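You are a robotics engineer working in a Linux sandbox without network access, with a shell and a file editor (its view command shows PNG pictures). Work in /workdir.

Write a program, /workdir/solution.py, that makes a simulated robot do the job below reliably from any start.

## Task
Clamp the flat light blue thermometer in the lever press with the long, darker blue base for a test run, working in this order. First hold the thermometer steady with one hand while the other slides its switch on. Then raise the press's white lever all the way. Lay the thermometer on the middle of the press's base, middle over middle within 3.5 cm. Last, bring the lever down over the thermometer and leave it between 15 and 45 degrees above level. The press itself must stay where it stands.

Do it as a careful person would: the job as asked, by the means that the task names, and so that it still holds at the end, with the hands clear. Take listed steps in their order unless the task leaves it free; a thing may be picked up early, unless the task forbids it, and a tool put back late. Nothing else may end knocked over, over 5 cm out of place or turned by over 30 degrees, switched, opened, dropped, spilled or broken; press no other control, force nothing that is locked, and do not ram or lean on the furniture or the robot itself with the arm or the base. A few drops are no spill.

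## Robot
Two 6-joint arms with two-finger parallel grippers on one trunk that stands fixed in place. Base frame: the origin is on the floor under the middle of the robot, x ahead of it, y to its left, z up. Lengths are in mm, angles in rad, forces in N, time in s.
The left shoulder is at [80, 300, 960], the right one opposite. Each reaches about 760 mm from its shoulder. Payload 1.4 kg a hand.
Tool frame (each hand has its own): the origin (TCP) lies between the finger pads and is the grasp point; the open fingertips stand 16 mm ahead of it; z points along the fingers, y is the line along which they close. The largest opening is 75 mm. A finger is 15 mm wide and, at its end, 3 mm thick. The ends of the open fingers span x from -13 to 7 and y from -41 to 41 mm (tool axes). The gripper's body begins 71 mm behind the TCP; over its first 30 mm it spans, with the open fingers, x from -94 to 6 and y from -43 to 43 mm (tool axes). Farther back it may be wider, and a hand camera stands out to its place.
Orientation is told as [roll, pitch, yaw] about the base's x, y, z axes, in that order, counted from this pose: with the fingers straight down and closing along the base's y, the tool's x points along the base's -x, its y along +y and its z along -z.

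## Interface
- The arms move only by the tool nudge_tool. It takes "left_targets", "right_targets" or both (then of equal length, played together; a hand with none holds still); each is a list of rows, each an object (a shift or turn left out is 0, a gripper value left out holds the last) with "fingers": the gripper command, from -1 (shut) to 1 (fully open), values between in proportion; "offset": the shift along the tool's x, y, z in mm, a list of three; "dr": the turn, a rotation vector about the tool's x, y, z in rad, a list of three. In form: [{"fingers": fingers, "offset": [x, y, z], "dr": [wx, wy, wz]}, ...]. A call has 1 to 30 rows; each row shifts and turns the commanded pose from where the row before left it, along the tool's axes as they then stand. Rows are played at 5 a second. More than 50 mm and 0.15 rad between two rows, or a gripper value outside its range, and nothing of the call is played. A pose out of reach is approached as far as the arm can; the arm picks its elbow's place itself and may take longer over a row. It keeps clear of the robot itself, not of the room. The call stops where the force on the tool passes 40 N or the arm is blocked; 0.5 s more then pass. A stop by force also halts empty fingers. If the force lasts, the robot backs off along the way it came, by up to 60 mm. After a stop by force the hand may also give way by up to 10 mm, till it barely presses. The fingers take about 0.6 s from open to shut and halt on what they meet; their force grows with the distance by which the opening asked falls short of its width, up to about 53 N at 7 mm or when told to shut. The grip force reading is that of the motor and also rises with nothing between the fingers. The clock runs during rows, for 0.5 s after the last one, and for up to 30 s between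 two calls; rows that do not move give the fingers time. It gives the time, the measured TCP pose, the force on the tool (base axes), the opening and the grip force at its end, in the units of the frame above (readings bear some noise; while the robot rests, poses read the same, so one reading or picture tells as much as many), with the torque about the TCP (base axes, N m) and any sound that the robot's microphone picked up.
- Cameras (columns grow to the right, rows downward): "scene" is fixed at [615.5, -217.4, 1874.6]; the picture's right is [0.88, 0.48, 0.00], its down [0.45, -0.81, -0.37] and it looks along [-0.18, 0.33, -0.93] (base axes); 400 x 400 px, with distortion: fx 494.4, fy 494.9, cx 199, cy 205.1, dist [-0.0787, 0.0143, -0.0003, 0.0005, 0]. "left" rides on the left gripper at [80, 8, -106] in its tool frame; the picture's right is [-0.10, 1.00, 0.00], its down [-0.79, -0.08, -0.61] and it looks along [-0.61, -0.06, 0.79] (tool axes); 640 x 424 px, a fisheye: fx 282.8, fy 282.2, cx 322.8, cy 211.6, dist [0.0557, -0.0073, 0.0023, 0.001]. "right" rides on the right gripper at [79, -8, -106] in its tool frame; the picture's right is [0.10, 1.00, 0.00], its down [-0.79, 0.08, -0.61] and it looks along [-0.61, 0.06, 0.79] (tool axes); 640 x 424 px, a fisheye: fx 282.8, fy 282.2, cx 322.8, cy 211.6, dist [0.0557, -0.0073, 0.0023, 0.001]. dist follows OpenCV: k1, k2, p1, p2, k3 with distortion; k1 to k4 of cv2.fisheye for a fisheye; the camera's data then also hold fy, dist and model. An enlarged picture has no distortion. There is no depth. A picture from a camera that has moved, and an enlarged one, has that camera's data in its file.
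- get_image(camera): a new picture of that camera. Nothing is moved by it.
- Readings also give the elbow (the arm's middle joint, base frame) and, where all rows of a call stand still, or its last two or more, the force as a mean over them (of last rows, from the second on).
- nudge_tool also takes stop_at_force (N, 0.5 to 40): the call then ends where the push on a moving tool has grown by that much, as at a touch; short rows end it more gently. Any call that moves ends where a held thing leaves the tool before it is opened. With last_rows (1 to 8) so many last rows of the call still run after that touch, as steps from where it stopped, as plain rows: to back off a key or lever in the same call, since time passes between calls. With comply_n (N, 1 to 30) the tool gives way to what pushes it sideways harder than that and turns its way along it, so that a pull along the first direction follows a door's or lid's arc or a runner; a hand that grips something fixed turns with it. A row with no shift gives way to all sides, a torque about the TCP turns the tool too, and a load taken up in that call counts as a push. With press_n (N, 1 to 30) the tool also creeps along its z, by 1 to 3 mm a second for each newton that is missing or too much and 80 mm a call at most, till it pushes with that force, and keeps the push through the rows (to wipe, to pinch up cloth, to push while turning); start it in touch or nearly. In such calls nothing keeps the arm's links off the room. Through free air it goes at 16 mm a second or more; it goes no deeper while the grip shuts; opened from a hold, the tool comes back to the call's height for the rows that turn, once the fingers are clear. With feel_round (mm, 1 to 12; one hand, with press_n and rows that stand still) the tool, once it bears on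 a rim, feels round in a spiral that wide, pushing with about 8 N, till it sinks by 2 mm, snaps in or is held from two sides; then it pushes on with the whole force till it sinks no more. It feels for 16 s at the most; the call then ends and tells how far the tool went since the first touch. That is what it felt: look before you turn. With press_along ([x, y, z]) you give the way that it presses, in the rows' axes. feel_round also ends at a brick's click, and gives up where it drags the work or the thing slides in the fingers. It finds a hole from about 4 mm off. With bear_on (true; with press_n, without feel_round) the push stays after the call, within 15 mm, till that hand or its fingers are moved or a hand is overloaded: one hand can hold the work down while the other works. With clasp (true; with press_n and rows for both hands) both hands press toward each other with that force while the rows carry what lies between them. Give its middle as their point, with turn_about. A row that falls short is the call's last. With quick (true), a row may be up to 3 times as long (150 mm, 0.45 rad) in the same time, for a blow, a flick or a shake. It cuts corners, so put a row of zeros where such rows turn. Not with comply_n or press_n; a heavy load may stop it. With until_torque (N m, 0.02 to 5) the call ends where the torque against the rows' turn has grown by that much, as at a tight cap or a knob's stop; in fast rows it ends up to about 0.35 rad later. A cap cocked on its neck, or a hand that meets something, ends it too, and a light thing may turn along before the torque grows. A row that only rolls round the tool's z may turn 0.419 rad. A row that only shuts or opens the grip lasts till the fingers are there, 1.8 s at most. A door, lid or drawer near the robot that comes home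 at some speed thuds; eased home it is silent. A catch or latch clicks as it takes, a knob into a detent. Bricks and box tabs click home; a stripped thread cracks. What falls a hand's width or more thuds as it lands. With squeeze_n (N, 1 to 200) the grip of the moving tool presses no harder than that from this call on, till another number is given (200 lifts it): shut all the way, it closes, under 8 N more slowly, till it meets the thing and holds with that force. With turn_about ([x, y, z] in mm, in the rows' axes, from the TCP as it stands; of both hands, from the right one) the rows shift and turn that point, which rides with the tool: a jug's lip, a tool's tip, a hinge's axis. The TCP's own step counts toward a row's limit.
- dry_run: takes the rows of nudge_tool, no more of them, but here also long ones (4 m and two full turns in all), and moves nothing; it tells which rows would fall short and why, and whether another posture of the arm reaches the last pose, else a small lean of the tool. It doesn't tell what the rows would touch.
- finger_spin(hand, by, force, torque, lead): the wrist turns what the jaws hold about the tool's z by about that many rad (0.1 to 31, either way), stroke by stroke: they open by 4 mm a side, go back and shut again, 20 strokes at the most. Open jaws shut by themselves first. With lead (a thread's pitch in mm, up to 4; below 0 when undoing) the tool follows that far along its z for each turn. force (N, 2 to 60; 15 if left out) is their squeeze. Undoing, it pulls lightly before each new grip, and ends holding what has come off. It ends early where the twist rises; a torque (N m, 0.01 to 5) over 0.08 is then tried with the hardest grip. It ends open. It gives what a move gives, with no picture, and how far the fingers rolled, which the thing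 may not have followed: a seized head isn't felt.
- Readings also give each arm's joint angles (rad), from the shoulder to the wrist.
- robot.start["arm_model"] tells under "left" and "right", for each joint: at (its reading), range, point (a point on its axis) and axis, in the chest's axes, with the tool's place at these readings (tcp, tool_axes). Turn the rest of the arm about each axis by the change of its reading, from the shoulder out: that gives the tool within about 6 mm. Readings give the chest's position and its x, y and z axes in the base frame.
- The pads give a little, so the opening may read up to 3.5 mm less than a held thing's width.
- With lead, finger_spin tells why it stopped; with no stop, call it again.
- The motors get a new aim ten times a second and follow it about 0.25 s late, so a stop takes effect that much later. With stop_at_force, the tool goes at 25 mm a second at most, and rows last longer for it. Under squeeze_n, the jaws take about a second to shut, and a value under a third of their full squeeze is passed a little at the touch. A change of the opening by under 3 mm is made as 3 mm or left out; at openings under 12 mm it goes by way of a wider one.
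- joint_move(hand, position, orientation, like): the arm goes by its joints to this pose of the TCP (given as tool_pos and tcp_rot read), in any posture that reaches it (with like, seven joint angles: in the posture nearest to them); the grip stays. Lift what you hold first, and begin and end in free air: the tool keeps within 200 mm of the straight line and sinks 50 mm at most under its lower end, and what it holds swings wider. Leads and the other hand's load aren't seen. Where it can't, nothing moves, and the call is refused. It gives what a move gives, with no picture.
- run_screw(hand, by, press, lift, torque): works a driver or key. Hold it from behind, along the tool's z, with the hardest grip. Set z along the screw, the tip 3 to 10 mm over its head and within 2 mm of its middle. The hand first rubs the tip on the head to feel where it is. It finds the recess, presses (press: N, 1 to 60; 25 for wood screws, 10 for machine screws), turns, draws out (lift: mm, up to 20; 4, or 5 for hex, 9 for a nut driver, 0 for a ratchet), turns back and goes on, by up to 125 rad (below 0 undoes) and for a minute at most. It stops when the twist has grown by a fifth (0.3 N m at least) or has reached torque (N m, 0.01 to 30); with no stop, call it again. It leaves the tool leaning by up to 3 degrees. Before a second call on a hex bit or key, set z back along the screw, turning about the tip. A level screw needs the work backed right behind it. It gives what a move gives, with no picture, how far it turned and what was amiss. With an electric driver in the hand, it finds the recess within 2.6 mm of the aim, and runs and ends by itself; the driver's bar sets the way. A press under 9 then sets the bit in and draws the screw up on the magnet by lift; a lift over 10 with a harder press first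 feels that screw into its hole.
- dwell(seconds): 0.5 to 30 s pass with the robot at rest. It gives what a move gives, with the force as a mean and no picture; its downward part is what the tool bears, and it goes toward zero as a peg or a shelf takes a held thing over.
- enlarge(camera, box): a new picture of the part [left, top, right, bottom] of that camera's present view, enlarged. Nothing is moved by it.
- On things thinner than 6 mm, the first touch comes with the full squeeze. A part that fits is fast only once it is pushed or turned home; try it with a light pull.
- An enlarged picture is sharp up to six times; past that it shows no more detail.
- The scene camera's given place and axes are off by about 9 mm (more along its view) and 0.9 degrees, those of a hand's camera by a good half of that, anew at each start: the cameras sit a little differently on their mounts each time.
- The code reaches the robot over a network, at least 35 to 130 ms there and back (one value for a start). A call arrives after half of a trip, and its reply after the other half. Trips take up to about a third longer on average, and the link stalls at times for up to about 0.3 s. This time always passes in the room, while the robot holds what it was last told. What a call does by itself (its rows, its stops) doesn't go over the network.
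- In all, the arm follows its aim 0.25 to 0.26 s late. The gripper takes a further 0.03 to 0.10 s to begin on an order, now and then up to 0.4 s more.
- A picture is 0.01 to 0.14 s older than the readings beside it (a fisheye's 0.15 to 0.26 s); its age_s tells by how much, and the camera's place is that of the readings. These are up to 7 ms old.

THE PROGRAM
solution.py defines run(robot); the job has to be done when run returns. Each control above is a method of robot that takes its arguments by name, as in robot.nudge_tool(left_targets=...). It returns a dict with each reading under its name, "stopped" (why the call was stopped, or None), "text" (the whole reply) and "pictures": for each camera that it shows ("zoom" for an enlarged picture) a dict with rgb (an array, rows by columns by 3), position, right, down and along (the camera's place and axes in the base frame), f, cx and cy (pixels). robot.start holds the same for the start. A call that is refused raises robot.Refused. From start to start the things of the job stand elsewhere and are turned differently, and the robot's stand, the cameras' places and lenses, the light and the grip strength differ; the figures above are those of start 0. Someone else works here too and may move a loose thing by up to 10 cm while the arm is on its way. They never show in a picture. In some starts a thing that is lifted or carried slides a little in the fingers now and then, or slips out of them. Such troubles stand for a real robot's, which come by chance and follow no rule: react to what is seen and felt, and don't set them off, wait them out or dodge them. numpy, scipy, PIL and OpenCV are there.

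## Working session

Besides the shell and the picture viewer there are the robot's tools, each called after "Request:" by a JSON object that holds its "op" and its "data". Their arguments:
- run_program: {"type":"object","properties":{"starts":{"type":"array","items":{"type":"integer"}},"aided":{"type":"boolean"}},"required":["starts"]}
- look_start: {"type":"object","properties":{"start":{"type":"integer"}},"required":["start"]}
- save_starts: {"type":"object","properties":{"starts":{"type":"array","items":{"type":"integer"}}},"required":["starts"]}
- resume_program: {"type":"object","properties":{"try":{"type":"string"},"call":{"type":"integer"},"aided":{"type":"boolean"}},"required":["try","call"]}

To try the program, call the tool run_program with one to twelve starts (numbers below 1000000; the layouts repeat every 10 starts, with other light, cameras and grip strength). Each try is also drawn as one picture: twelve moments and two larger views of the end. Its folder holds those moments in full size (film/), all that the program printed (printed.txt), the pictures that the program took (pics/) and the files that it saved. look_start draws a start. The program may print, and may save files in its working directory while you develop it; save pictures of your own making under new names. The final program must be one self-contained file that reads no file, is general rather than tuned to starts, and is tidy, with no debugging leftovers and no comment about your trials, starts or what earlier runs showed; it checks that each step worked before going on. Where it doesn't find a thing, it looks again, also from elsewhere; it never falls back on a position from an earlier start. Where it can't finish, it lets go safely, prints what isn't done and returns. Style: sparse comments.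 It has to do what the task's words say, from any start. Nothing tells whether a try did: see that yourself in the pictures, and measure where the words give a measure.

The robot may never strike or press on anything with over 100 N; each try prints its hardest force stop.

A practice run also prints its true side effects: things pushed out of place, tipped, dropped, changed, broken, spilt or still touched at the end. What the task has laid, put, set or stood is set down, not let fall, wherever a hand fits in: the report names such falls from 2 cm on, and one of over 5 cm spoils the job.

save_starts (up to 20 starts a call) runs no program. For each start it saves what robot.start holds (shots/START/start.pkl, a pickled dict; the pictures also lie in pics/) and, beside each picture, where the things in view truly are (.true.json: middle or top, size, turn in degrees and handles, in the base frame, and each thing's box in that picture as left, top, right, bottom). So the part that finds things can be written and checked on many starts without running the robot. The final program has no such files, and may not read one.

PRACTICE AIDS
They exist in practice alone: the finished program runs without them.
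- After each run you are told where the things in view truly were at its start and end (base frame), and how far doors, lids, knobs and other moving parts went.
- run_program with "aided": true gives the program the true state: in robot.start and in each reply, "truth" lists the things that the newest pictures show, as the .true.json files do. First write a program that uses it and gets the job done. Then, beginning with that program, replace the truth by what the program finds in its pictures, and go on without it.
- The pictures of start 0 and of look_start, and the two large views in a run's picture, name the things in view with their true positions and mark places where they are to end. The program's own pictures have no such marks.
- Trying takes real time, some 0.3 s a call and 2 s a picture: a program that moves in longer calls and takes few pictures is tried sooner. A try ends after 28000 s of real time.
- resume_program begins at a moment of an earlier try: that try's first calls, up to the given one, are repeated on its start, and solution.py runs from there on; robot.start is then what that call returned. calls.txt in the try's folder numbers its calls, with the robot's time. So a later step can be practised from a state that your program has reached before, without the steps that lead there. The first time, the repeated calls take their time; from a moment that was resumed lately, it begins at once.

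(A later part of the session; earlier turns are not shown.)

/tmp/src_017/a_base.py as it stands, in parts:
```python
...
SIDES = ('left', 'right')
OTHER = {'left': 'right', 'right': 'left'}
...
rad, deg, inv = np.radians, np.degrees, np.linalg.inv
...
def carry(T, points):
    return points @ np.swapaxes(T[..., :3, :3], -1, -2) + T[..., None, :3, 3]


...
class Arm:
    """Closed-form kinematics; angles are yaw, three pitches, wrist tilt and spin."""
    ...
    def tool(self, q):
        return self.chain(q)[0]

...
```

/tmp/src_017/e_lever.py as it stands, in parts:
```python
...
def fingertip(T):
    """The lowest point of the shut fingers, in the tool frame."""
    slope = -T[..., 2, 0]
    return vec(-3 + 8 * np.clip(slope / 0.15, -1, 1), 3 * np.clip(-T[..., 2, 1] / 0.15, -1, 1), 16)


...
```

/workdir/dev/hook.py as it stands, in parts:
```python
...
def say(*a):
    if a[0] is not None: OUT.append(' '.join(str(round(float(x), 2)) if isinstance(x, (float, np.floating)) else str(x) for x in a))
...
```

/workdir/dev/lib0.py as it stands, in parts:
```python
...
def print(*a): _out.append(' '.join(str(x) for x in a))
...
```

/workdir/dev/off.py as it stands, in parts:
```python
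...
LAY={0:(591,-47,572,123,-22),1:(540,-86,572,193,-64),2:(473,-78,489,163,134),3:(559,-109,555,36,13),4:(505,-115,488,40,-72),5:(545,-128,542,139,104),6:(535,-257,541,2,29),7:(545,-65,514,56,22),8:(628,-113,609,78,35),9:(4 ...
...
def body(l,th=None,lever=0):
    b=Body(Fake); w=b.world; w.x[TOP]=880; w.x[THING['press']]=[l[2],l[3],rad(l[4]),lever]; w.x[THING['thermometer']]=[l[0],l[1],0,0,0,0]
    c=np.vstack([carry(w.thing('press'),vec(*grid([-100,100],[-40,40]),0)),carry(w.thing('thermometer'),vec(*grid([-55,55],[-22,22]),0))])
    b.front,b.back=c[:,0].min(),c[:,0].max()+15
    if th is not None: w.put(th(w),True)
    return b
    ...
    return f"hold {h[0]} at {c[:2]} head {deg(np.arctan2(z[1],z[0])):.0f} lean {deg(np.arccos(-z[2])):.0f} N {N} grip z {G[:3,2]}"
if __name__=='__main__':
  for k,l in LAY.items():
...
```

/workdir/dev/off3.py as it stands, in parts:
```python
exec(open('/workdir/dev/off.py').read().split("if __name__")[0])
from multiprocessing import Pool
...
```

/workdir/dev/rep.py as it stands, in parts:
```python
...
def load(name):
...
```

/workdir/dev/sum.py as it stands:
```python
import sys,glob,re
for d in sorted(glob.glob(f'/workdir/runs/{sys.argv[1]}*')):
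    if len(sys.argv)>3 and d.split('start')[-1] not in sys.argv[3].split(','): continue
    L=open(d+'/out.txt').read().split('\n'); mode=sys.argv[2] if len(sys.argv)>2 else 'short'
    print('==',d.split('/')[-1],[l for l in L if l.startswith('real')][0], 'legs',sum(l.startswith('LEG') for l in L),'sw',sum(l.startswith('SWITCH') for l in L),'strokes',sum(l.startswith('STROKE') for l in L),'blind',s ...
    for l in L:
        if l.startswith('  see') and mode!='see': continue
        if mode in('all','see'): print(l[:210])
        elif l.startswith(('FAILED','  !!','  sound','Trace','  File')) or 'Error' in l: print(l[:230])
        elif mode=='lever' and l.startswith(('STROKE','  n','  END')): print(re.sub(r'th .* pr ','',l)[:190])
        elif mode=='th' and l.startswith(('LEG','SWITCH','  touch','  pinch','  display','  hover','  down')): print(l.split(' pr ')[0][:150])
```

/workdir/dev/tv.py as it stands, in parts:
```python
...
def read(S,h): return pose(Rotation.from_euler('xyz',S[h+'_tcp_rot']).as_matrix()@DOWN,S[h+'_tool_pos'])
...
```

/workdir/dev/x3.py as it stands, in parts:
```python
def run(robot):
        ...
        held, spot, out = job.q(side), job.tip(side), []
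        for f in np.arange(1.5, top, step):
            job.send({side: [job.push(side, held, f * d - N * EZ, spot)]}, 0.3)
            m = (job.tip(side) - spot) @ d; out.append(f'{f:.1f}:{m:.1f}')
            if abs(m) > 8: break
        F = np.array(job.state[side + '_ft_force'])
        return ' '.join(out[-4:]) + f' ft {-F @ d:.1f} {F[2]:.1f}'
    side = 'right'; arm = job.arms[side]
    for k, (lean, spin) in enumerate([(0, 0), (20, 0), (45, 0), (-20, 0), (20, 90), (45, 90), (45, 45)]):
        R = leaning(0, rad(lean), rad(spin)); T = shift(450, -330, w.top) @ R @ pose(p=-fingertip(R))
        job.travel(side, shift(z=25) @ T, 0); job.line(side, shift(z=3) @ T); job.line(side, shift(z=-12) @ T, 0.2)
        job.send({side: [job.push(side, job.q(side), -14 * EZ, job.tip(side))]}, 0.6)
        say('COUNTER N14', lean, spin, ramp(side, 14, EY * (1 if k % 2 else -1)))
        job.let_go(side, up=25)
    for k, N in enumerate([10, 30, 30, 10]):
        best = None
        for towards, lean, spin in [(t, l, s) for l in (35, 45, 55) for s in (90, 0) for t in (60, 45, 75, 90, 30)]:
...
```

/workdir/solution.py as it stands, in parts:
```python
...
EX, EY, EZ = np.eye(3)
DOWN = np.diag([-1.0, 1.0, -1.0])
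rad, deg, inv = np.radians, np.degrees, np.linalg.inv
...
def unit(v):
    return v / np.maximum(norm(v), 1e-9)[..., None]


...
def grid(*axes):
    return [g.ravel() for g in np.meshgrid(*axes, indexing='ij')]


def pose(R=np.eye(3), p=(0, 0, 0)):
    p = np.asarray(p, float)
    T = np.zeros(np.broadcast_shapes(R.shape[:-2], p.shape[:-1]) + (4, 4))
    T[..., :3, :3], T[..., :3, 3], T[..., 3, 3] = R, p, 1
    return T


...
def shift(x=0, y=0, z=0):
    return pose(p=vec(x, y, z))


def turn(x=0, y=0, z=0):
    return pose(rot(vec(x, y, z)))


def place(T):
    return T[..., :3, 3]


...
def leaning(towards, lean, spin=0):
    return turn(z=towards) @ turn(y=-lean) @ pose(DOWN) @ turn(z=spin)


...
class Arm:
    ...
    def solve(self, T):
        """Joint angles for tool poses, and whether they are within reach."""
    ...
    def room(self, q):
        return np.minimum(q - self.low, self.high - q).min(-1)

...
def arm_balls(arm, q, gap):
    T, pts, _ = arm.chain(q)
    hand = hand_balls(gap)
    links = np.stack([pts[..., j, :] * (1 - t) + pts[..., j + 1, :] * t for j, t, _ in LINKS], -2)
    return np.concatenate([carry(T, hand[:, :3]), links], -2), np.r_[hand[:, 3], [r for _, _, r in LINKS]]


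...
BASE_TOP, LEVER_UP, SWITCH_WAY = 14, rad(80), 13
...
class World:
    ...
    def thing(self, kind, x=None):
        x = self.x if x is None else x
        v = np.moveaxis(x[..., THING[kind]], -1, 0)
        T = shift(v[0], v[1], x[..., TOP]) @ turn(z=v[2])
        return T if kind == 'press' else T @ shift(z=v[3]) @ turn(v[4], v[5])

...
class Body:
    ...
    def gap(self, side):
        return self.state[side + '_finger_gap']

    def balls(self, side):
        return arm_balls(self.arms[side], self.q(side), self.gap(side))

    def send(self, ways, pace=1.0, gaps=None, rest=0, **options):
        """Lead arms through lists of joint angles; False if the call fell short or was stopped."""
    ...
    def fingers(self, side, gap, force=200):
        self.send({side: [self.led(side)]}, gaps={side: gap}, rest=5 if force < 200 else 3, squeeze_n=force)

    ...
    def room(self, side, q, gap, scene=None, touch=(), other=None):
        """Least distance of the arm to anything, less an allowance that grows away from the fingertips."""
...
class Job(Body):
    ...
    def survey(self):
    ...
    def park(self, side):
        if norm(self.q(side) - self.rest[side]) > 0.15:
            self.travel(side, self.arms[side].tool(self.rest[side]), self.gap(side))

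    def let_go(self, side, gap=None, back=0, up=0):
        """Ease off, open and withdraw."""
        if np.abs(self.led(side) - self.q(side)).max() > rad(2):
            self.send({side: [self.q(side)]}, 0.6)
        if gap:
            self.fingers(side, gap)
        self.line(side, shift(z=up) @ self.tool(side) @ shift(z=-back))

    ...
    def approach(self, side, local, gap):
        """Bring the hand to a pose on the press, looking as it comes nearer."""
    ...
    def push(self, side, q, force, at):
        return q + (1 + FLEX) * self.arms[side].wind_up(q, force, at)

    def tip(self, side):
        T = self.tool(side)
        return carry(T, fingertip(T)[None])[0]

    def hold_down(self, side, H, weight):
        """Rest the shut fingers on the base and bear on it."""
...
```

```bash
cd /workdir && grep -h 'COUNTER\|PRESS\|FAILED\|Error\|!!' runs/019_start*/out.txt | cut -c1-160
```

```text
COUNTER N14 0 0 12.0:0.8 13.5:0.8 15.0:1.3 16.5:10.5 ft 14.2 13.0
COUNTER N14 20 0 12.0:1.1 13.5:1.3 15.0:2.2 16.5:9.7 ft 14.8 13.2
COUNTER N14 45 0 13.5:1.8 15.0:2.2 16.5:6.8 18.0:14.1 ft 14.0 15.9
  !! 67 ['right hand out of reach, approached as far as the arm can: row 10 (row 10: joint 4 at its end (1 is at the shoulder); short by 4.0 mm and 0.087 rad)']
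  !! 68 ['right hand out of reach, approached as far as the arm can: row 1 (row 1: joint 4 at its end (1 is at the shoulder); short by 6.0 mm and 0.105 rad)']
COUNTER N14 0 0 12.0:2.4 13.5:2.9 15.0:4.0 16.5:23.0 ft 11.7 11.4
COUNTER N14 20 0 12.0:3.0 13.5:3.3 15.0:5.7 16.5:12.5 ft 14.0 13.5
COUNTER N14 45 0 12.0:1.8 13.5:2.3 15.0:4.1 16.5:8.6 ft 14.6 14.1
  !! 66 ['right hand out of reach, approached as far as the arm can: row 11 (row 11: joint 4 at its end (1 is at the shoulder); short by 6.0 mm and 0.07 rad)']
  !! 67 ['right hand out of reach, approached as far as the arm can: row 1 (row 1: joint 4 at its end (1 is at the shoulder); short by 7.0 mm and 0.087 rad)']
```

```bash
cd /workdir && sed -i 's/\[(0, 0), (20, 0), (45, 0), (-20, 0), (20, 90), (45, 90), (45, 45)\]/[(15, 90), (35, 90), (50, 90), (62, 90), (45, 45), (60, 0), (68, 0), (60, 45)]/' dev/x3.py && cat src/[a-g]_*.py dev/x3.py dev/hook.py > solution.py; python -c "exec(open('solution.py').read())"
```

```text
(no output)
```

Request:
{"op": "run_program", "data": {"starts": [208], "aided": true}}

```text
start 208: the program ran to its end; ended at 235 s after 210 calls; force stops 0; side effects: none; picture: runs/020_start208/film.png
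truly, at the start (base frame, mm): bath thermometer middle [628.0, -113.0, 891.0], turned -90.0 degrees; bath thermometer switch middle [593.0, -107.0, 907.0], slid to 0.0 (shut 0.0, open 13.0); pill crusher lever middle [614.0, 81.0, 926.0], turned to -0.0 degrees (shut 0.0, open 80.0); pill crusher middle [609.0, 78.0, 910.0], turned 35.0 degrees; brush cup middle [598.0, -530.0, 928.0], turned 0.0 degrees; press-on nail holder middle [728.0, 280.0, 894.0], turned -90.0 degrees; heated hair brush switch middle [748.0, -271.0, 916.0], slid to -0.0 (shut 0.0, open 13.0); comb middle [733.0, -450.0, 883.0], turned -90.0 degrees; heat mat middle [748.0, -180.0, 881.0], turned -90.0 degrees; nail lamp start button middle [743.0, 415.0, 968.0], slid to -0.0 (shut 0.0, open 3.0); heated hair brush middle [748.0, -180.0, 901.0], turned -90.0 degrees; powder brush middle [570.0, -650.0, 888.0], turned 0.0 degrees; press-on nail holder middle [783.0, 280.0, 894.0], turned -90.0 degrees; left vanity bench cupboard door middle [487.0, 380.0, 495.0], turned to 0.0 degrees (shut 0.0, open 94.0); powder brush middle [570.0, -685.0, 888.0], turned 0.0 degrees; nail lamp middle [773.0, 460.0, 922.0], turned -90.0 degrees
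truly, at the end (base frame, mm): bath thermometer middle [617.0, -48.0, 891.0], turned -83.0 degrees; bath thermometer switch middle [582.0, -47.0, 907.0], slid to -0.0 (shut 0.0, open 13.0); pill crusher lever middle [605.0, 88.0, 926.0], turned to -0.0 degrees (shut 0.0, open 80.0); pill crusher middle [601.0, 85.0, 910.0], turned 34.0 degrees; brush cup middle [598.0, -530.0, 928.0], turned 0.0 degrees; press-on nail holder middle [728.0, 280.0, 894.0], turned -90.0 degrees; nail lamp start button middle [743.0, 415.0, 968.0], slid to -0.0 (shut 0.0, open 3.0); heated hair brush switch middle [748.0, -271.0, 916.0], slid to -0.0 (shut 0.0, open 13.0); heated hair brush middle [748.0, -180.0, 901.0], turned -90.0 degrees; heat mat middle [748.0, -180.0, 881.0], turned -90.0 degrees; comb middle [733.0, -450.0, 883.0], turned -90.0 degrees; press-on nail holder middle [783.0, 280.0, 894.0], turned -90.0 degrees; nail lamp middle [773.0, 460.0, 922.0], turned -90.0 degrees; powder brush middle [570.0, -650.0, 888.0], turned 0.0 degrees; powder brush middle [570.0, -685.0, 888.0], turned 0.0 degrees
truly, parts that move: bath thermometer switch slides from 0 (shut) to 13 (open) mm: 0 at the start, 0 to 0 on the way, -0 at the end; pill crusher lever turns from 0 (shut) to 80 (open) degrees: -0 at the start, -0 to -0 on the way, -0 at the end; heated hair brush switch slides from 0 (shut) to 13 (open) mm: -0 at the start, -0 to -0 on the way, -0 at the end; nail lamp start button slides from 0 (shut) to 3 (open) mm: -0 at the start, -0 to -0 on the way, -0 at the end; left vanity bench cupboard door turns from 0 (shut) to 94 (open) degrees: 0 at the start, 0 to 0 on the way, 0 at the end; powder compact lid turns from 0 (shut) to 125 (open) degrees: -0 at the start, -0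 to -0 on the way, -0 at the end; make-up mirror switch slides from 0 (shut) to 13 (open) mm: 0 at the start, 0 to 0 on the way, 0 at the end; felt bit turns from 0 (shut) to 360 (open) degrees: -0 at the start, -0 to -0 on the way, -0 at the end
```

```bash
cd /workdir && grep -h 'COUNTER\|PRESS\|FAILED\|Error\|!!' runs/020_start*/out.txt | cut -c1-160
```

```text
COUNTER N14 15 90 13.5:2.1 15.0:3.3 16.5:6.8 18.0:11.0 ft 13.5 14.1
COUNTER N14 35 90 12.0:2.8 13.5:3.0 15.0:6.0 16.5:11.0 ft 14.1 13.0
COUNTER N14 50 90 13.5:1.9 15.0:2.1 16.5:3.8 18.0:9.7 ft 13.3 17.3
COUNTER N14 62 90 12.0:2.0 13.5:2.3 15.0:5.4 16.5:14.0 ft 13.5 12.7
COUNTER N14 45 45 12.0:3.0 13.5:3.2 15.0:4.7 16.5:9.0 ft 11.7 16.2
COUNTER N14 60 0 13.5:1.9 15.0:2.5 16.5:5.6 18.0:10.4 ft 14.3 15.8
COUNTER N14 68 0 12.0:3.5 13.5:3.6 15.0:6.7 16.5:11.2 ft 15.8 14.5
COUNTER N14 60 45 12.0:3.1 13.5:3.7 15.0:7.6 16.5:13.8 ft 13.8 13.1
PRESS N 10 55 90 3.0:1.1 4.5:2.5 6.0:4.2 7.5:8.8 ft 4.3 10.7 [-8. -3. -1.]
  !! 181 ['stopped in row 12 (right hand): the arm was blocked (hand on something outside); the commanded pose is now the measured one']
FAILED the holding hand found no footing on the base
FAILED the right hand did not get to the press
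FAILED the right hand did not get to the press
```

```bash
cd /workdir; python dev/sum.py 017 see 209 | sed -n '/^STROKE/,$p' | head -16 | cut -c1-150; cat > dev/r7.py <<'EOF'
import sys,pickle,glob
exec(''.join(open(f).read() for f in sorted(glob.glob('/workdir/src/[a-f]_*.py'))))
np.set_printoptions(precision=1,suppress=True,linewidth=220)
n=sys.argv[1]; which=[int(k) for k in sys.argv[2].split(',')]; every=int(sys.argv[3]) if len(sys.argv)>3 else 1
REC,start=pickle.load(open(f'/tmp/rec{n}.pkl','rb')); arms={k:Arm(start,k) for k in SIDES}
k=-1;c=0
for e in REC:
    if e['kind']=='plan': k+=1; c=0; plan=e['plan']
    if e['kind']=='step' and k in which:
        s=OTHER[e['lifter']]; arm=arms[s]; P=e['press']; q=e['q'][s]; T=inv(P)@arm.tool(q)
        if c%every==0: print(f"{e['i']} a{deg(e['angle']):5.1f} e{e['effort']:4.1f} q{deg(q).round()} tip{carry(T,fingertip(T)[None])[0]} z{T[:3,2]} lag{deg(e['aim'][s]-e['read'][s]).round()} ft{e['ft'][s][:3]@P[:3,:3]}")
        c+=1
EOF
python dev/r7.py 209 0; python dev/r7.py 202 2 2
```

```text
STROKE 0.0 [(10, 26.2, 'l'), (80, 26.2, 'r')] N 32.0 gz [ 0.7  0.2 -0.7] hz [-0.7 -0.4 -0.6]
  see 74 left press True (0.69, 97) moved [-1.7 -4.6 -0.8] [-0.3  0.6  1.1] at [471.6  91.2 876.7] 55.5 j-0.1
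  approach left True
  hold [-22.2  11.8  15.6 -22.7  14.5  11.6] [0.8, -0.6, 30.9]
  see 82 right press True (0.7, 89) moved [10.1 21.7  5.4] [ 0.4 -0.7  2.1] at [469.8  96.6 877.8] 56.0 j-0.0
  see 84 right press True (0.59, 86) moved [-1.4 -1.2  2.2] [-0.1 -0.1 -0.2] at [470.1  96.7 878.6] 56.0 j-0.0
  approach right True
  n5 0:2 0:4 0:6 0:8 0:10 most 25 astray [ -5.9 -19. ] drift [-18.8  16.4   0.8] rot [-0.7  2.5  0.5] ft [11.3 34.4]
FAILED the press or the grip gave way |T th 444 -198 891 y-169 t0 sw13.0 pr 480 98 910 y57 t0 L0.1
  see 100 scene press True (0.93, 189) moved [  2.  -19.4   0.1] [-0.  -0.   0.4] at [486.2  87.8 878.6] 56.4 j0.0
  see 100 scene press True (0.93, 189) moved [-0.  0.  0.] [ 0. -0.  0.] at [486.2  87.7 878.6] 56.5 j-0.0
  see 101 scene therm True (0.85, 112) moved [-0.1 -0.1  0.2] [-0.1 -0.  -0.2] at [ 446.2 -210.2  878.6] -80.1 j-0.0
STROKE 0.0 [(80, 24.0, 'r')] N 28.0 gz [ 0.3 -0.7 -0.7] hz [ 0.8  0.5 -0.4]
  see 104 right press True (0.7, 131) moved [-2.4 26.1 -0.1] [-0.5 -0.7  0.8] at [466.7  96.3 879.8] 56.1 j0.2
  see 106 right press True (0.65, 126) moved [-1.1 -2.3 -0.7] [-0.3  0.1 -0.3] at [467.8  96.3 881.6] 56.2 j0.3
  approach right True
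88 a  0.3 e 2.0 q[-15.  25.  85.  57.  50. 103.] tip[-22.6  14.4  11.6] z[-0.7 -0.4 -0.6] lag[  0.   9.   7.  11. -19.  -3.] ft[-2.1  2.  30.4]
89 a  0.2 e 4.0 q[-15.  25.  85.  57.  50. 103.] tip[-21.2  14.   11.3] z[-0.7 -0.4 -0.6] lag[  0.   9.   7.  11. -20.  -3.] ft[-2.4  3.6 30.6]
90 a  0.1 e 6.0 q[-15.  25.  85.  57.  50. 103.] tip[-23.8  14.7  11.8] z[-0.7 -0.4 -0.6] lag[ -0.   9.   7.  11. -19.  -3.] ft[ 0.9 -1.2 30.4]
91 a  0.2 e 8.0 q[-15.  25.  85.  56.  49. 103.] tip[-17.8  12.1  11.4] z[-0.7 -0.4 -0.6] lag[  0.   9.   7.  11. -20.  -3.] ft[-1.7  2.5 30.3]
92 a  0.0 e10.0 q[-16.  25.  85.  62.  52. 103.] tip[-41.   30.9  12.5] z[-0.7 -0.3 -0.6] lag[ -0.   9.   8.   9. -19.  -4.] ft[ 0.7 -1.  34.4]
153 a  0.3 e12.0 q[ 56.  50.  57.  30.  31. -86.] tip[-36.4  14.2  14.2] z[-0.4 -0.7 -0.6] lag[ -0.   8.   6.  16. -10.   3.] ft[ 0.2 -1.3 20.5]
155 a  0.5 e16.0 q[ 56.  50.  57.  30.  31. -86.] tip[-36.9  14.1  14.1] z[-0.4 -0.7 -0.6] lag[ -0.   8.   6.  16. -10.   3.] ft[-1.4  3.2 19.2]
157 a  3.8 e20.0 q[ 56.  50.  57.  30.  31. -86.] tip[-37.5  14.2  14.3] z[-0.4 -0.7 -0.6] lag[ -0.   8.   6.  16. -10.   3.] ft[ 0.6  0.5 19.9]
159 a 14.9 e16.0 q[ 56.  50.  57.  30.  31. -87.] tip[-37.9  13.7  14.3] z[-0.4 -0.7 -0.6] lag[ -0.   8.   6.  16. -10.   3.] ft[-1.2  2.2 19.8]
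161 a 19.9 e15.7 q[ 56.  50.  57.  29.  31. -87.] tip[-37.7  13.5  14.4] z[-0.4 -0.7 -0.6] lag[-1.  8.  6. 17. -8.  3.] ft[ 1.3  0.2 21.5]
163 a 26.5 e16.7 q[ 56.  50.  57.  30.  31. -86.] tip[-37.   13.8  14.4] z[-0.4 -0.7 -0.6] lag[-1.  8.  6. 17. -7.  3.] ft[ 3.9 -3.3 19. ]
165 a 34.1 e16.1 q[ 56.  50.  57.  30.  31. -87.] tip[-35.   13.5  14.1] z[-0.4 -0.7 -0.6] lag[-3.  8.  6. 17. -5.  3.] ft[ 5.1  1.5 19.5]
167 a 41.6 e15.7 q[ 56.  50.  57.  30.  31. -87.] tip[-34.7  13.5  14.1] z[-0.4 -0.7 -0.6] lag[-3.  8.  6. 17. -5.  3.] ft[ 5.1  1.4 19.8]
```

```bash
cd /workdir && python - <<'EOF'
import pickle,cv2,numpy as np
L=[e for e in pickle.load(open('runs/017_start209/log.pkl','rb')) if e[0]!='see']
ims=[]
for i in (74,82):
    p=list(L[i][2]['pictures'].values())[0]; ims.append(cv2.cvtColor(np.uint8(p['rgb']),cv2.COLOR_RGB2BGR))
cv2.imwrite('/tmp/a.png',np.hstack(ims))
EOF
```

```text
(no output)
```

View /tmp/a.png

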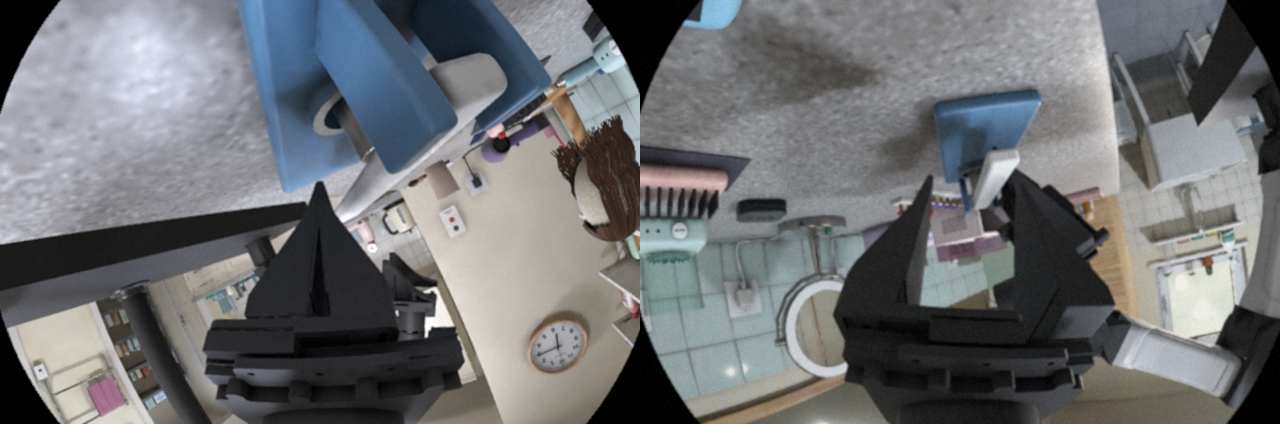

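```bash
cd /workdir && cat > dev/r7.py <<'EOF'
import sys,pickle,glob
exec(''.join(open(f).read() for f in sorted(glob.glob('/workdir/src/[a-f]_*.py'))))
np.set_printoptions(precision=1,suppress=True,linewidth=220)
n=sys.argv[1]; which=[int(k) for k in sys.argv[2].split(',')]; lo=int(sys.argv[3]); ev=int(sys.argv[4]) if len(sys.argv)>4 else 1
REC,start=pickle.load(open(f'/tmp/rec{n}.pkl','rb')); arms={k:Arm(start,k) for k in SIDES}
k=-1;c=0
for e in REC:
    if e['kind']=='plan': k+=1; c=0; plan=e['plan']; t0=e['tr']['pill crusher']
    if e['kind']=='step' and k in which:
        s=OTHER[e['lifter']]; arm=arms[s]; P=e['press']; q=e['q'][s]; T=inv(P)@arm.tool(q); t=e['tr']['pill crusher']
        if c>=lo and (c-lo)%ev==0: print(f"{e['i']} a{deg(e['angle']):5.1f} e{e['effort']:4.1f} tip{carry(T,fingertip(T)[None])[0]} x{T[:3,0]} ft{e['ft'][s][:3]@P[:3,:3]} true{(np.array(t['centre'])-t0['centre'])@P[:3,:3]} yaw{t['yaw']-t0['yaw']} tilt{t['tilt']} L{e['tr']['pill crusher lever']['now']}")
        c+=1
EOF
python dev/r7.py 209 0 2; python dev/r7.py 202 2 11; python dev/r7.py 202 6 0; python dev/r7.py 200 0 3 3; python dev/r7.py 201 2 9 2
```

```text
90 a  0.1 e 6.0 tip[-23.8  14.7  11.8] x[ 0.7 -0.2 -0.7] ft[ 0.9 -1.2 30.4] true[0. 0. 0.] yaw0.0 tilt0 L0.1
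91 a  0.2 e 8.0 tip[-17.8  12.1  11.4] x[ 0.7 -0.2 -0.7] ft[-1.7  2.5 30.3] true[0. 0. 0.] yaw0.0 tilt0 L0.1
92 a  0.0 e10.0 tip[-41.   30.9  12.5] x[ 0.7 -0.1 -0.7] ft[ 0.7 -1.  34.4] true[0. 0. 0.] yaw0.0 tilt0 L0.2
164 a 30.5 e16.6 tip[-35.   13.4  14.5] x[-0.9  0.2  0.3] ft[ 3.7 -0.1 19.6] true[ 1.4 -1.4  1. ] yaw-1.0 tilt1 L29.6
165 a 34.1 e16.1 tip[-35.   13.5  14.1] x[-0.9  0.2  0.3] ft[ 5.1  1.5 19.5] true[ 2.1 -0.7  1. ] yaw-1.0 tilt1 L33.2
166 a 37.9 e16.0 tip[-34.9  13.6  14.2] x[-0.9  0.2  0.3] ft[ 5.6 -1.5 19.7] true[ 2.1 -0.7  1. ] yaw-1.0 tilt1 L37.0
167 a 41.6 e15.7 tip[-34.7  13.5  14.1] x[-0.9  0.2  0.3] ft[ 5.1  1.4 19.8] true[ 2.1 -0.7  1. ] yaw-1.0 tilt1 L40.7
168 a 46.9 e15.4 tip[-48.6  18.3  13.9] x[-0.9  0.2  0.4] ft[ 4.6  0.1 19.2] true[9.9 0.2 0. ] yaw1.0 tilt0 L43.3
297 a 47.1 e16.5 tip[-39.9  -9.1   7.8] x[0.2 0.9 0.3] ft[ 4.3 -1.8 32.3] true[3.  1.1 0. ] yaw1.0 tilt0 L46.7
298 a 47.3 e18.5 tip[-39.9  -9.2   7.8] x[0.2 0.9 0.3] ft[ 8.3 -0.  32.4] true[3.  1.1 0. ] yaw1.0 tilt0 L46.8
299 a 48.8 e20.5 tip[-39.4 -10.1   7.9] x[0.2 0.9 0.3] ft[10.1  0.5 32. ] true[4.4 1.  0. ] yaw2.0 tilt0 L48.1
300 a 60.2 e20.0 tip[-42.  -14.5   8.4] x[0.2 0.9 0.3] ft[ 8.7 -0.1 29.6] true[29.   5.7  0. ] yaw14.0 tilt0 L50.8
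138 a -0.6 e 8.0 tip[-23.2  -5.5  21.4] x[-1.  -0.3 -0. ] ft[-1.5 -2.3 19.7] true[-0.4  0.9  0. ] yaw0.0 tilt0 L0.2
141 a  1.0 e14.0 tip[-20.1  -6.7  27.1] x[-1.  -0.3 -0. ] ft[-0.5  1.3 20. ] true[0.4 4.5 6. ] yaw0.0 tilt9 L0.4
144 a  7.0 e14.4 tip[-23.1  -6.4  26.6] x[-1.  -0.3 -0. ] ft[-4.5 -6.2 22.4] true[-0.2  3.2  6. ] yaw1.0 tilt8 L7.1
147 a 15.0 e15.7 tip[-21.8  -8.4  27.1] x[-1.  -0.3  0. ] ft[-1.  -4.3 20.2] true[0.9 0.4 6. ] yaw3.0 tilt8 L15.6
150 a 24.6 e17.6 tip[-22.2  -8.6  26.8] x[-1.  -0.3  0. ] ft[ 0.8 -5.3 20.9] true[ 0.4 -0.9  6. ] yaw4.0 tilt7 L25.2
153 a 36.3 e16.6 tip[-22.2  -8.9  26.8] x[-1.  -0.3  0. ] ft[ 5.5 -0.2 19.2] true[ 2.4 -3.3  7. ] yaw5.0 tilt6 L35.3
156 a 50.4 e14.6 tip[-19.3  -6.7  24.3] x[-1.  -0.3 -0. ] ft[ 5.5  0.2 19.4] true[17.1 -5.   4. ] yaw11.0 tilt5 L46.2
145 a  8.8 e14.2 tip[-24.1  -4.   21.6] x[-1.  -0.2 -0. ] ft[ 0.1  3.9 13.8] true[2.6 3.2 0. ] yaw0.0 tilt0 L9.9
147 a 18.5 e11.6 tip[-24.3  -4.9  21.6] x[-1.  -0.3 -0. ] ft[ 3.3 -3.1 13.7] true[3.5 2.8 0. ] yaw0.0 tilt0 L19.0
149 a 27.4 e 9.0 tip[-24.1  -4.8  21.7] x[-1.  -0.3 -0. ] ft[ 2.8 -1.5 14. ] true[3.5 2.8 0. ] yaw0.0 tilt1 L27.4
151 a 33.0 e 8.9 tip[-22.2  -4.7  22.2] x[-1.  -0.3  0. ] ft[ 6.   0.5 14.9] true[3.9 3.7 1. ] yaw1.0 tilt2 L33.3
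153 a 35.4 e11.2 tip[-21.6  -4.8  22.3] x[-1.  -0.3  0. ] ft[ 7.6  0.3 13.7] true[3.9 3.7 1. ] yaw0.0 tilt2 L36.1
155 a 36.0 e14.7 tip[-21.7  -3.3  21.9] x[-1.  -0.3  0. ] ft[ 8.2  0.4 12.4] true[3.4 5.1 1. ] yaw0.0 tilt1 L37.0
157 a 48.0 e16.7 tip[-35.7 -10.3  21.6] x[-1.  -0.3  0. ] ft[ 7.3  0.1 14.9] true[6.5 4.7 0. ] yaw14.0 tilt0 L47.0
```

```bash
cd /workdir && cat > dev/x3.py <<'EOF'


def run(robot):
    job = Job(robot); w = job.world
    job.survey()
    def true(): t = TRUTH['pill crusher']; return np.r_[t['centre'], t['yaw'], t['tilt']]
    side = 'right'; arm = job.arms[side]; la = job.arms['left']
    tw, ln, fl = grid([0.0], rad(np.arange(-10, 50, 10)), [0, np.pi]); rl = rad(-15)
    A = shift(84, 0, 46) @ turn(x=rl) @ leaning(tw, ln, fl); q, ok = la.solve(w.thing('press') @ A)
    i = np.where(ok, np.abs(q[:, 2] - 1) + np.abs(q[:, 5]), 99).argmin(); say('anchor', deg(ln[i]), deg(q[i]))
    job.approach('left', A[i], 66); job.fingers('left', 0, 45); say('gap', job.gap('left'))
    lq, lp = job.q('left'), place(job.tool('left'))
    for k, (lean, spin) in enumerate([(20, 0), (35, 0), (50, 0), (20, 90), (35, 90), (45, 90), (55, 90), (62, 90), (45, 45), (45, 120), (35, -90), (50, -90), (35, -135), (45, -135)]):
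        best = []
        for towards in range(0, 121, 15):
            R = leaning(rad(towards), rad(lean), rad(spin)); H = shift(-62, -29, BASE_TOP) @ R @ pose(p=-fingertip(R))
            q, ok = arm.solve(w.thing('press') @ H)
            if ok and q[2] > .5: best.append((job.room(side, arm.solve(shift(z=2) @ w.thing('press') @ H)[0], 0, other=job.balls('left')) - 0.01 * abs(towards - 50), towards, H))
        if not best or max(best)[0] < -6: say('none', lean, spin); continue
        _, towards, H = max(best)
        try:
            job.hold_down(side, H, 16); p0 = true()
            held, spot, out = job.q(side), job.tip(side), []
            d = unit((lp - spot) * [1, 1, 0])
            for f in np.arange(2, 17, 2.0):
                job.send({side: [job.push(side, held, f * d - 16 * EZ, spot)], 'left': [job.push('left', lq, -f * d - 6 * EZ, lp)]}, 0.3)
                m = (job.tip(side) - spot) @ d; out.append(f'{f:.0f}:{m:.1f}')
                if abs(m) > 8: break
            F = np.array(job.state[side + '_ft_force'])
            say('BASE', lean, spin, towards, ' '.join(out[-4:]), f'ft {-F @ d:.1f} {F[2]:.1f} z {spot[2] - w.top:.1f}', true() - p0)
        except Failed as e: say('FAILED', e)
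        job.send({side: [job.q(side)], 'left': [lq]}, 0.6)
        job.let_go(side, back=35, up=8)
    job.park(side); job.let_go('left', 66, back=50)
EOF
cat src/[a-g]_*.py dev/x3.py dev/hook.py > solution.py; python -c "exec(open('solution.py').read())"
```

```text
(no output)
```

Request:
{"op": "run_program", "data": {"starts": [203], "aided": true}}

```text
start 203: the program crashed; ended at 24 s after 16 calls; force stops 0; side effects: none; picture: runs/021_start203/film.png
truly, at the start (base frame, mm): bath thermometer middle [559.0, -109.0, 891.0], turned -90.0 degrees; bath thermometer switch middle [524.0, -103.0, 907.0], slid to 0.0 (shut 0.0, open 13.0); pill crusher lever middle [560.0, 37.0, 926.0], turned to -0.0 degrees (shut 0.0, open 80.0); pill crusher middle [555.0, 36.0, 910.0], turned 13.0 degrees; press-on nail holder middle [728.0, 230.0, 894.0], turned -90.0 degrees; brush cup middle [598.0, -580.0, 928.0], turned 0.0 degrees; heated hair brush switch middle [748.0, -321.0, 916.0], slid to -0.0 (shut 0.0, open 13.0); heat mat middle [748.0, -230.0, 881.0], turned -90.0 degrees; nail lamp start button middle [743.0, 365.0, 968.0], slid to -0.0 (shut 0.0, open 3.0); heated hair brush middle [748.0, -230.0, 901.0], turned -90.0 degrees; comb middle [733.0, -500.0, 883.0], turned -90.0 degrees; press-on nail holder middle [783.0, 230.0, 894.0], turned -90.0 degrees; left vanity bench cupboard door middle [487.0, 330.0, 495.0], turned to 0.0 degrees (shut 0.0, open 94.0); nail lamp middle [773.0, 410.0, 922.0], turned -90.0 degrees; powder brush middle [570.0, -700.0, 888.0], turned 0.0 degrees; right vanity bench cupboard door middle [487.0, -130.0, 495.0], turned to 0.0 degrees (shut 0.0, open 94.0)
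truly, at the end (base frame, mm): bath thermometer middle [559.0, -109.0, 891.0], turned -90.0 degrees; bath thermometer switch middle [524.0, -103.0, 907.0], slid to 0.0 (shut 0.0, open 13.0); pill crusher lever middle [560.0, 37.0, 926.0], turned to -0.0 degrees (shut 0.0, open 80.0); pill crusher middle [555.0, 36.0, 910.0], turned 13.0 degrees; press-on nail holder middle [728.0, 230.0, 894.0], turned -90.0 degrees; press-on nail holder middle [783.0, 230.0, 894.0], turned -90.0 degrees; nail lamp start button middle [743.0, 365.0, 968.0], slid to -0.0 (shut 0.0, open 3.0); heated hair brush switch middle [748.0, -321.0, 916.0], slid to -0.0 (shut 0.0, open 13.0); brush cup middle [598.0, -580.0, 928.0], turned 0.0 degrees; heated hair brush middle [748.0, -230.0, 901.0], turned -90.0 degrees; heat mat middle [748.0, -230.0, 881.0], turned -90.0 degrees; powder compact lid middle [853.0, -20.0, 895.0], turned to -0.0 degrees (shut 0.0, open 125.0); powder compact middle [853.0, -20.0, 885.0], turned -82.0 degrees; comb middle [733.0, -500.0, 883.0], turned -90.0 degrees; nail lamp middle [773.0, 410.0, 922.0], turned -90.0 degrees
truly, parts that move: bath thermometer switch slides from 0 (shut) to 13 (open) mm: 0 at the start, 0 to 0 on the way, 0 at the end; pill crusher lever turns from 0 (shut) to 80 (open) degrees: -0 at the start, -0 to -0 on the way, -0 at the end; heated hair brush switch slides from 0 (shut) to 13 (open) mm: -0 at the start, -0 to -0 on the way, -0 at the end; nail lamp start button slides from 0 (shut) to 3 (open) mm: -0 at the start, -0 to -0 on the way, -0 at the end; left vanity bench cupboard door turns from 0 (shut) to 94 (open) degrees: 0 at the start, 0 to 0 on the way, 0 at the end; right vanity bench cupboard door turns from 0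 (shut) to 94 (open) degrees: 0 at the start, 0 to 0 on the way, 0 at the end; powder compact lid turns from 0 (shut) to 125 (open) degrees: -0 at the start, -0 to -0 on the way, -0 at the end; make-up mirror switch slides from 0 (shut) to 13 (open) mm: 0 at the start, 0 to 0 on the way, 0 at the end
Traceback (most recent call last):
  File "solution.py", line 1496, in run
    try: _run(Spy(robot))
         ~~~~^^^^^^^^^^^^
  File "solution.py", line 1421, in run
    job.approach('left', A[i], 66); job.fingers('left', 0, 45); say('gap', job.gap('left'))
    ~~~~~~~~~~~~^^^^^^^^^^^^^^^^^^
  File "solution.py", line 1278, in approach
    self.travel(side, T, gap)
    ~~~~~~~~~~~^^^^^^^^^^^^^^
  File "solution.py", line 745, in travel
    raise Failed(f'the {side} hand was held up on its way')
<run_path>.Failed: the left hand was held up on its way
```

```bash
cd /workdir && grep -h 'anchor\|^gap\|BASE\|none\|FAILED\|Error\|!!' runs/021_start*/out.txt | cut -c1-160
```

```text
anchor -10.0 [-17.   73.6   0.  107.5  17.9 -29.3]
  !! 15 ['left hand out of reach, approached as far as the arm can: row 13 (row 13: joint 4 at its end (1 is at the shoulder); short by 14.0 mm and 0.035 rad)']
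  !! 16 ['left hand out of reach, approached as far as the arm can: row 1 (row 1: joint 4 at its end (1 is at the shoulder); short by 10.0 mm and 0.035 rad)']
```

```bash
cd /workdir && python - <<'EOF'
s=open('dev/x3.py').read()
a=s.index("    tw, ln, fl"); b=s.index("    lq, lp")
s=s[:a]+"""    rl, pt, fl = grid(rad([15, 25, 35, -15, -25, -35]), rad(np.arange(-30, 60, 10)), [0, np.pi])
    A = shift(30, 0, 50) @ turn(x=rl) @ turn(y=-pt) @ pose(DOWN) @ turn(z=fl) @ shift(5, 0, -1); q, ok = la.solve(w.thing('press') @ A)
    i = np.where(ok & (A[:, 1, 2] < 0) & (job.room('left', q, 46) > 0), np.abs(q[:, 2] - 1) + np.abs(q[:, 5]) + 2 * np.abs(rl), 99).argmin(); say('anchor', ok[i], deg(rl[i]), deg(pt[i]), deg(q[i]), job.room('left', q[i], 46))
    job.approach('left', A[i], 46); job.fingers('left', 0, 45); say('gap', job.gap('left'))
"""+s[b:]
s=s.replace("job.let_go('left', 66, back=50)","job.let_go('left', 46, back=50)")
open('dev/x3.py','w').write(s)
EOF
cat > /tmp/t.py <<'EOF'
import sys; sys.argv=['x']
exec(open('/workdir/dev/off.py').read().split("if __name__")[0])
job=body(LAY[3]); w=job.world; la=job.arms['left']; say=print
s=open('/workdir/dev/x3.py').read(); a=s.index("    rl, pt"); b=s.index("    job.approach('left'")
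import textwrap; exec(textwrap.dedent(s[a:b]))
lb=arm_balls(la,q[i],22); side='right'; arm=job.arms[side]
for lean,spin in [(20, 0), (35, 0), (50, 0), (20, 90), (35, 90), (45, 90), (55, 90), (62, 90), (45, 45), (45, 120), (35, -90), (50, -90), (35, -135), (45, -135)]:
    best=[]
    for towards in range(0, 121, 15):
        R = leaning(rad(towards), rad(lean), rad(spin)); H = shift(-62, -29, BASE_TOP) @ R @ pose(p=-fingertip(R))
        q, ok = arm.solve(w.thing('press') @ H)
        if ok and q[2] > .5: best.append((round(float(job.room(side, arm.solve(shift(z=2) @ w.thing('press') @ H)[0], 0, other=lb)),1), towards))
    print(lean,spin,max(best,default=None))
EOF
python /tmp/t.py; cat src/[a-g]_*.py dev/x3.py dev/hook.py > solution.py
```

```text
anchor True -14.999999999999998 29.999999999999996 [-26.   52.1  31.3  64.3  -8.1 -40.7] 5.170754471029961
20 0 None
35 0 (-6.1, 60)
50 0 (2.2, 60)
20 90 (1.8, 45)
35 90 (1.7, 75)
45 90 (1.5, 75)
55 90 (1.2, 30)
62 90 (1.0, 30)
45 45 (2.4, 75)
45 120 (2.1, 30)
35 -90 (-13.2, 45)
50 -90 (1.4, 45)
35 -135 (-33.1, 0)
45 -135 (-26.0, 0)
```

Request:
{"op": "run_program", "data": {"starts": [203], "aided": true}}

```text
start 203: the program ran to its end; ended at 170 s after 158 calls; force stops 0; side effects: none; picture: runs/022_start203/film.png
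truly, at the start (base frame, mm): bath thermometer middle [559.0, -109.0, 891.0], turned -90.0 degrees; bath thermometer switch middle [524.0, -103.0, 907.0], slid to 0.0 (shut 0.0, open 13.0); pill crusher lever middle [560.0, 37.0, 926.0], turned to -0.0 degrees (shut 0.0, open 80.0); pill crusher middle [555.0, 36.0, 910.0], turned 13.0 degrees; press-on nail holder middle [728.0, 230.0, 894.0], turned -90.0 degrees; brush cup middle [598.0, -580.0, 928.0], turned 0.0 degrees; heated hair brush switch middle [748.0, -321.0, 916.0], slid to -0.0 (shut 0.0, open 13.0); heat mat middle [748.0, -230.0, 881.0], turned -90.0 degrees; nail lamp start button middle [743.0, 365.0, 968.0], slid to -0.0 (shut 0.0, open 3.0); heated hair brush middle [748.0, -230.0, 901.0], turned -90.0 degrees; comb middle [733.0, -500.0, 883.0], turned -90.0 degrees; press-on nail holder middle [783.0, 230.0, 894.0], turned -90.0 degrees; left vanity bench cupboard door middle [487.0, 330.0, 495.0], turned to 0.0 degrees (shut 0.0, open 94.0); nail lamp middle [773.0, 410.0, 922.0], turned -90.0 degrees; powder brush middle [570.0, -700.0, 888.0], turned 0.0 degrees; right vanity bench cupboard door middle [487.0, -130.0, 495.0], turned to 0.0 degrees (shut 0.0, open 94.0)
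truly, at the end (base frame, mm): bath thermometer middle [561.0, -109.0, 891.0], turned -89.0 degrees; bath thermometer switch middle [525.0, -104.0, 907.0], slid to 0.0 (shut 0.0, open 13.0); pill crusher lever middle [555.0, 25.0, 926.0], turned to -0.0 degrees (shut 0.0, open 80.0); pill crusher middle [549.0, 24.0, 910.0], turned 12.0 degrees; press-on nail holder middle [728.0, 230.0, 894.0], turned -90.0 degrees; press-on nail holder middle [783.0, 230.0, 894.0], turned -90.0 degrees; powder compact lid middle [853.0, -20.0, 895.0], turned to -0.0 degrees (shut 0.0, open 125.0); powder compact middle [853.0, -20.0, 885.0], turned -82.0 degrees; heated hair brush middle [748.0, -230.0, 901.0], turned -90.0 degrees; heat mat middle [748.0, -230.0, 881.0], turned -90.0 degrees; brush cup middle [598.0, -580.0, 928.0], turned 0.0 degrees; heated hair brush switch middle [748.0, -321.0, 916.0], slid to -0.0 (shut 0.0, open 13.0); nail lamp start button middle [743.0, 365.0, 968.0], slid to -0.0 (shut 0.0, open 3.0); brush washer start button middle [913.0, -125.0, 903.0], slid to -0.0 (shut 0.0, open 3.0); comb middle [733.0, -500.0, 883.0], turned -90.0 degrees; nail lamp middle [773.0, 410.0, 922.0], turned -90.0 degrees
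truly, parts that move: bath thermometer switch slides from 0 (shut) to 13 (open) mm: 0 at the start, 0 to 0 on the way, 0 at the end; pill crusher lever turns from 0 (shut) to 80 (open) degrees: -0 at the start, -0 to 0.1 on the way, -0 at the end; heated hair brush switch slides from 0 (shut) to 13 (open) mm: -0 at the start, -0 to -0 on the way, -0 at the end; nail lamp start button slides from 0 (shut) to 3 (open) mm: -0 at the start, -0 to -0 on the way, -0 at the end; left vanity bench cupboard door turns from 0 (shut) to 94 (open) degrees: 0 at the start, 0 to 0 on the way, 0 at the end; right vanity bench cupboard door turns from 0 (shut) to 94 (open) degrees: 0 at the start, 0 to 0 on the way, 0 at the end; powder compact lid turns from 0 (shut) to 125 (open) degrees: -0 at the start, -0 to -0 on the way, -0 at the end; make-up mirror switch slides from 0 (shut) to 13 (open) mm: 0 at the start, 0 to 0 on the way, 0 at the end
```

```bash
cd /workdir && grep -h 'anchor\|^gap\|BASE\|none\|FAILED\|Error\|!!' runs/022_start*/out.txt | cut -c1-160
```

```text
anchor True -25.0 30.0 [-24.3  48.2  40.6  52.8  -1.2 -44.5] 1.32
gap 29.0
none 20 0
FAILED the right hand did not get to the press
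FAILED the right hand did not get to the press
FAILED the right hand did not get to the press
FAILED the right hand did not get to the press
FAILED the right hand did not get to the press
FAILED the right hand did not get to the press
FAILED the right hand did not get to the press
FAILED the right hand did not get to the press
BASE 45 120 30 10:-4.2 12:-4.3 14:-1.6 16:10.3 ft 2.6 6.9 z 19.9 [-42. -39.  -7.  -5. -11.]
none 35 -90
BASE 50 -90 45 6:1.4 8:5.4 10:5.9 12:9.6 ft 3.2 9.5 z 12.9 [-3. -5.  0. -1.  0.]
none 35 -135
none 45 -135
```

```bash
cd /workdir; sed -n '/SURVEY/,$p' runs/022_start203/out.txt | cut -c1-150 | head -16; python - <<'EOF'
import pickle,numpy as np
L=[e for e in pickle.load(open('/workdir/runs/022_start203/log.pkl','rb')) if e[0]!='see']
last=None
for i,(k,kw,r) in enumerate(L[:60]):
    t=[t for t in r.get('truth') or [] if t['name']=='pill crusher']
    if t and k=='nudge_tool':
        c=(t[0]['centre'],t[0]['yaw'],t[0]['tilt'])
        if c!=last: print(i,[a[:5] for a in kw if 'targets' in a],c,'R',r['right_tool_pos'],r['right_ft_force'],'L',r['left_tool_pos'])
        last=c
EOF
```

```text
SURVEY |T th 559 -109 891 y-90 t0 sw0.0 pr 555 36 910 y13 t0 L-0.0
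anchor True -25.0 30.0 [-24.3  48.2  40.6  52.8  -1.2 -44.5] 1.32
  see 16 left press True (0.84, 123) moved [ 0.6 -3.   0.5] [-0.5 -0.2  0. ] at [565.4  25.3 883. ] 13.8 j-0.4
  see 18 left press True (0.83, 114) moved [2.5 1.1 1.4] [-0.2 -0.6  0.3] at [565.   25.6 883.5] 14.0 j-0.5
  approach left True
gap 29.0
none 20 0
  see 27 right press False (0.4, 64) moved [0. 0. 0.] [ 0. -0.  0.] at [565.   25.6 883.5] 14.0 j-0.5
  see 29 right press False (0.39, 59) moved [0. 0. 0.] [-0.  0. -0.] at [565.   25.6 883.5] 14.0 j-0.5
  approach right False
FAILED the right hand did not get to the press
  see 38 right press False (0.34, 57) moved [0. 0. 0.] [ 0.  0. -0.] at [565.   25.6 883.5] 14.0 j-0.5
  see 40 right press False (0.23, 39) moved [-0. -0.  0.] [-0.  0.  0.] at [565.   25.6 883.5] 14.0 j-0.5
  approach right False
FAILED the right hand did not get to the press
  see 49 right press False (0.3, 42) moved [-0.  0. -0.] [-0. -0.  0.] at [565.   25.6 883.5] 14.0 j-0.5
1 ['left_', 'right'] ([555.0, 36.0, 910.0], 13.0, 0) R [406.6, -301.9, 1034.1] [3.4, -0.2, 1.8] L [407.6, 299.1, 1033.8]
20 ['left_'] ([556.0, 35.0, 910.0], 13.0, 0) R [404.7, -291.2, 1031.5] [2.7, 0.7, 1.1] L [584.7, 38.0, 930.9]
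24 ['left_'] ([559.0, 32.0, 914.0], 13.0, 6) R [404.5, -291.2, 1031.4] [2.0, 0.0, 1.1] L [586.5, 42.3, 937.6]
25 ['right'] ([560.0, 32.0, 916.0], 13.0, 9) R [403.4, -291.6, 1030.2] [3.2, 1.5, 1.2] L [587.2, 42.4, 939.5]
30 ['right'] ([561.0, 33.0, 916.0], 14.0, 9) R [499.7, -15.6, 918.2] [-10.1, -6.3, 0.9] L [587.3, 43.2, 939.7]
47 ['right'] ([561.0, 34.0, 916.0], 14.0, 9) R [491.6, -35.6, 944.6] [5.0, 2.2, -0.1] L [587.9, 44.5, 940.1]
```

```bash
cd /workdir && python - <<'EOF'
s=open('dev/x3.py').read()
a=s.index("    rl, pt, fl"); b=s.index("    for k, (lean")
s=s[:a]+"""    tw, ln, sp = grid(rad(np.arange(-120, 1, 15)), rad([25, 35, 45]), rad([-90, -45, 0, 45, 90])); R = leaning(tw, ln, sp)
    A = shift(-10, 27, BASE_TOP) @ R @ pose(p=-fingertip(R)); q, ok = la.solve(w.thing('press') @ A)
    rm = job.room('left', la.solve(shift(z=2) @ w.thing('press') @ A)[0], 0)
    i = np.where(ok & (rm > 0) & (q[:, 2] > .6), np.abs(ln) + np.abs(tw + 1), 99).argmin(); say('anchor', ok[i], deg(tw[i]), deg(ln[i]), deg(sp[i]), deg(q[i]), rm[i])
    job.hold_down('left', A[i], 26)
    lq, lp = job.q('left'), job.tip('left')
"""+s[b:]
s=s.replace("-f * d - 6 * EZ","-0.4 * f * d - 26 * EZ").replace("job.send({side: [job.q(side)], 'left': [lq]}, 0.6)","job.send({side: [job.q(side)], 'left': [job.push('left', lq, -26 * EZ, lp)]}, 0.6)").replace("job.let_go('left', 46, back=50)","job.let_go('left', back=35, up=8)")
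s=s.replace("true() - p0)","true() - p0, 'left', job.tip('left') - lp)").replace("(20, 0), (35, 0), ","").replace(", (35, -90)","").replace(", (35, -135), (45, -135)",", (42, 0), (60, 0), (55, 45)")
open('dev/x3.py','w').write(s)
EOF
python - <<'EOF'
import sys; sys.argv=['x']
exec(open('/workdir/dev/off.py').read().split("if __name__")[0])
job=body(LAY[3]); w=job.world; la=job.arms['left']; say=print
s=open('/workdir/dev/x3.py').read(); a=s.index("    tw, ln, sp"); b=s.index("    job.hold_down('left'")
import textwrap; exec(textwrap.dedent(s[a:b]))
EOF
cat src/[a-g]_*.py dev/x3.py dev/hook.py > solution.py
```

```text
anchor True -59.99999999999999 25.0 -90.0 [-19.   44.5  49.8  63.3  11.5 -64.3] 1.8284921060006112
```

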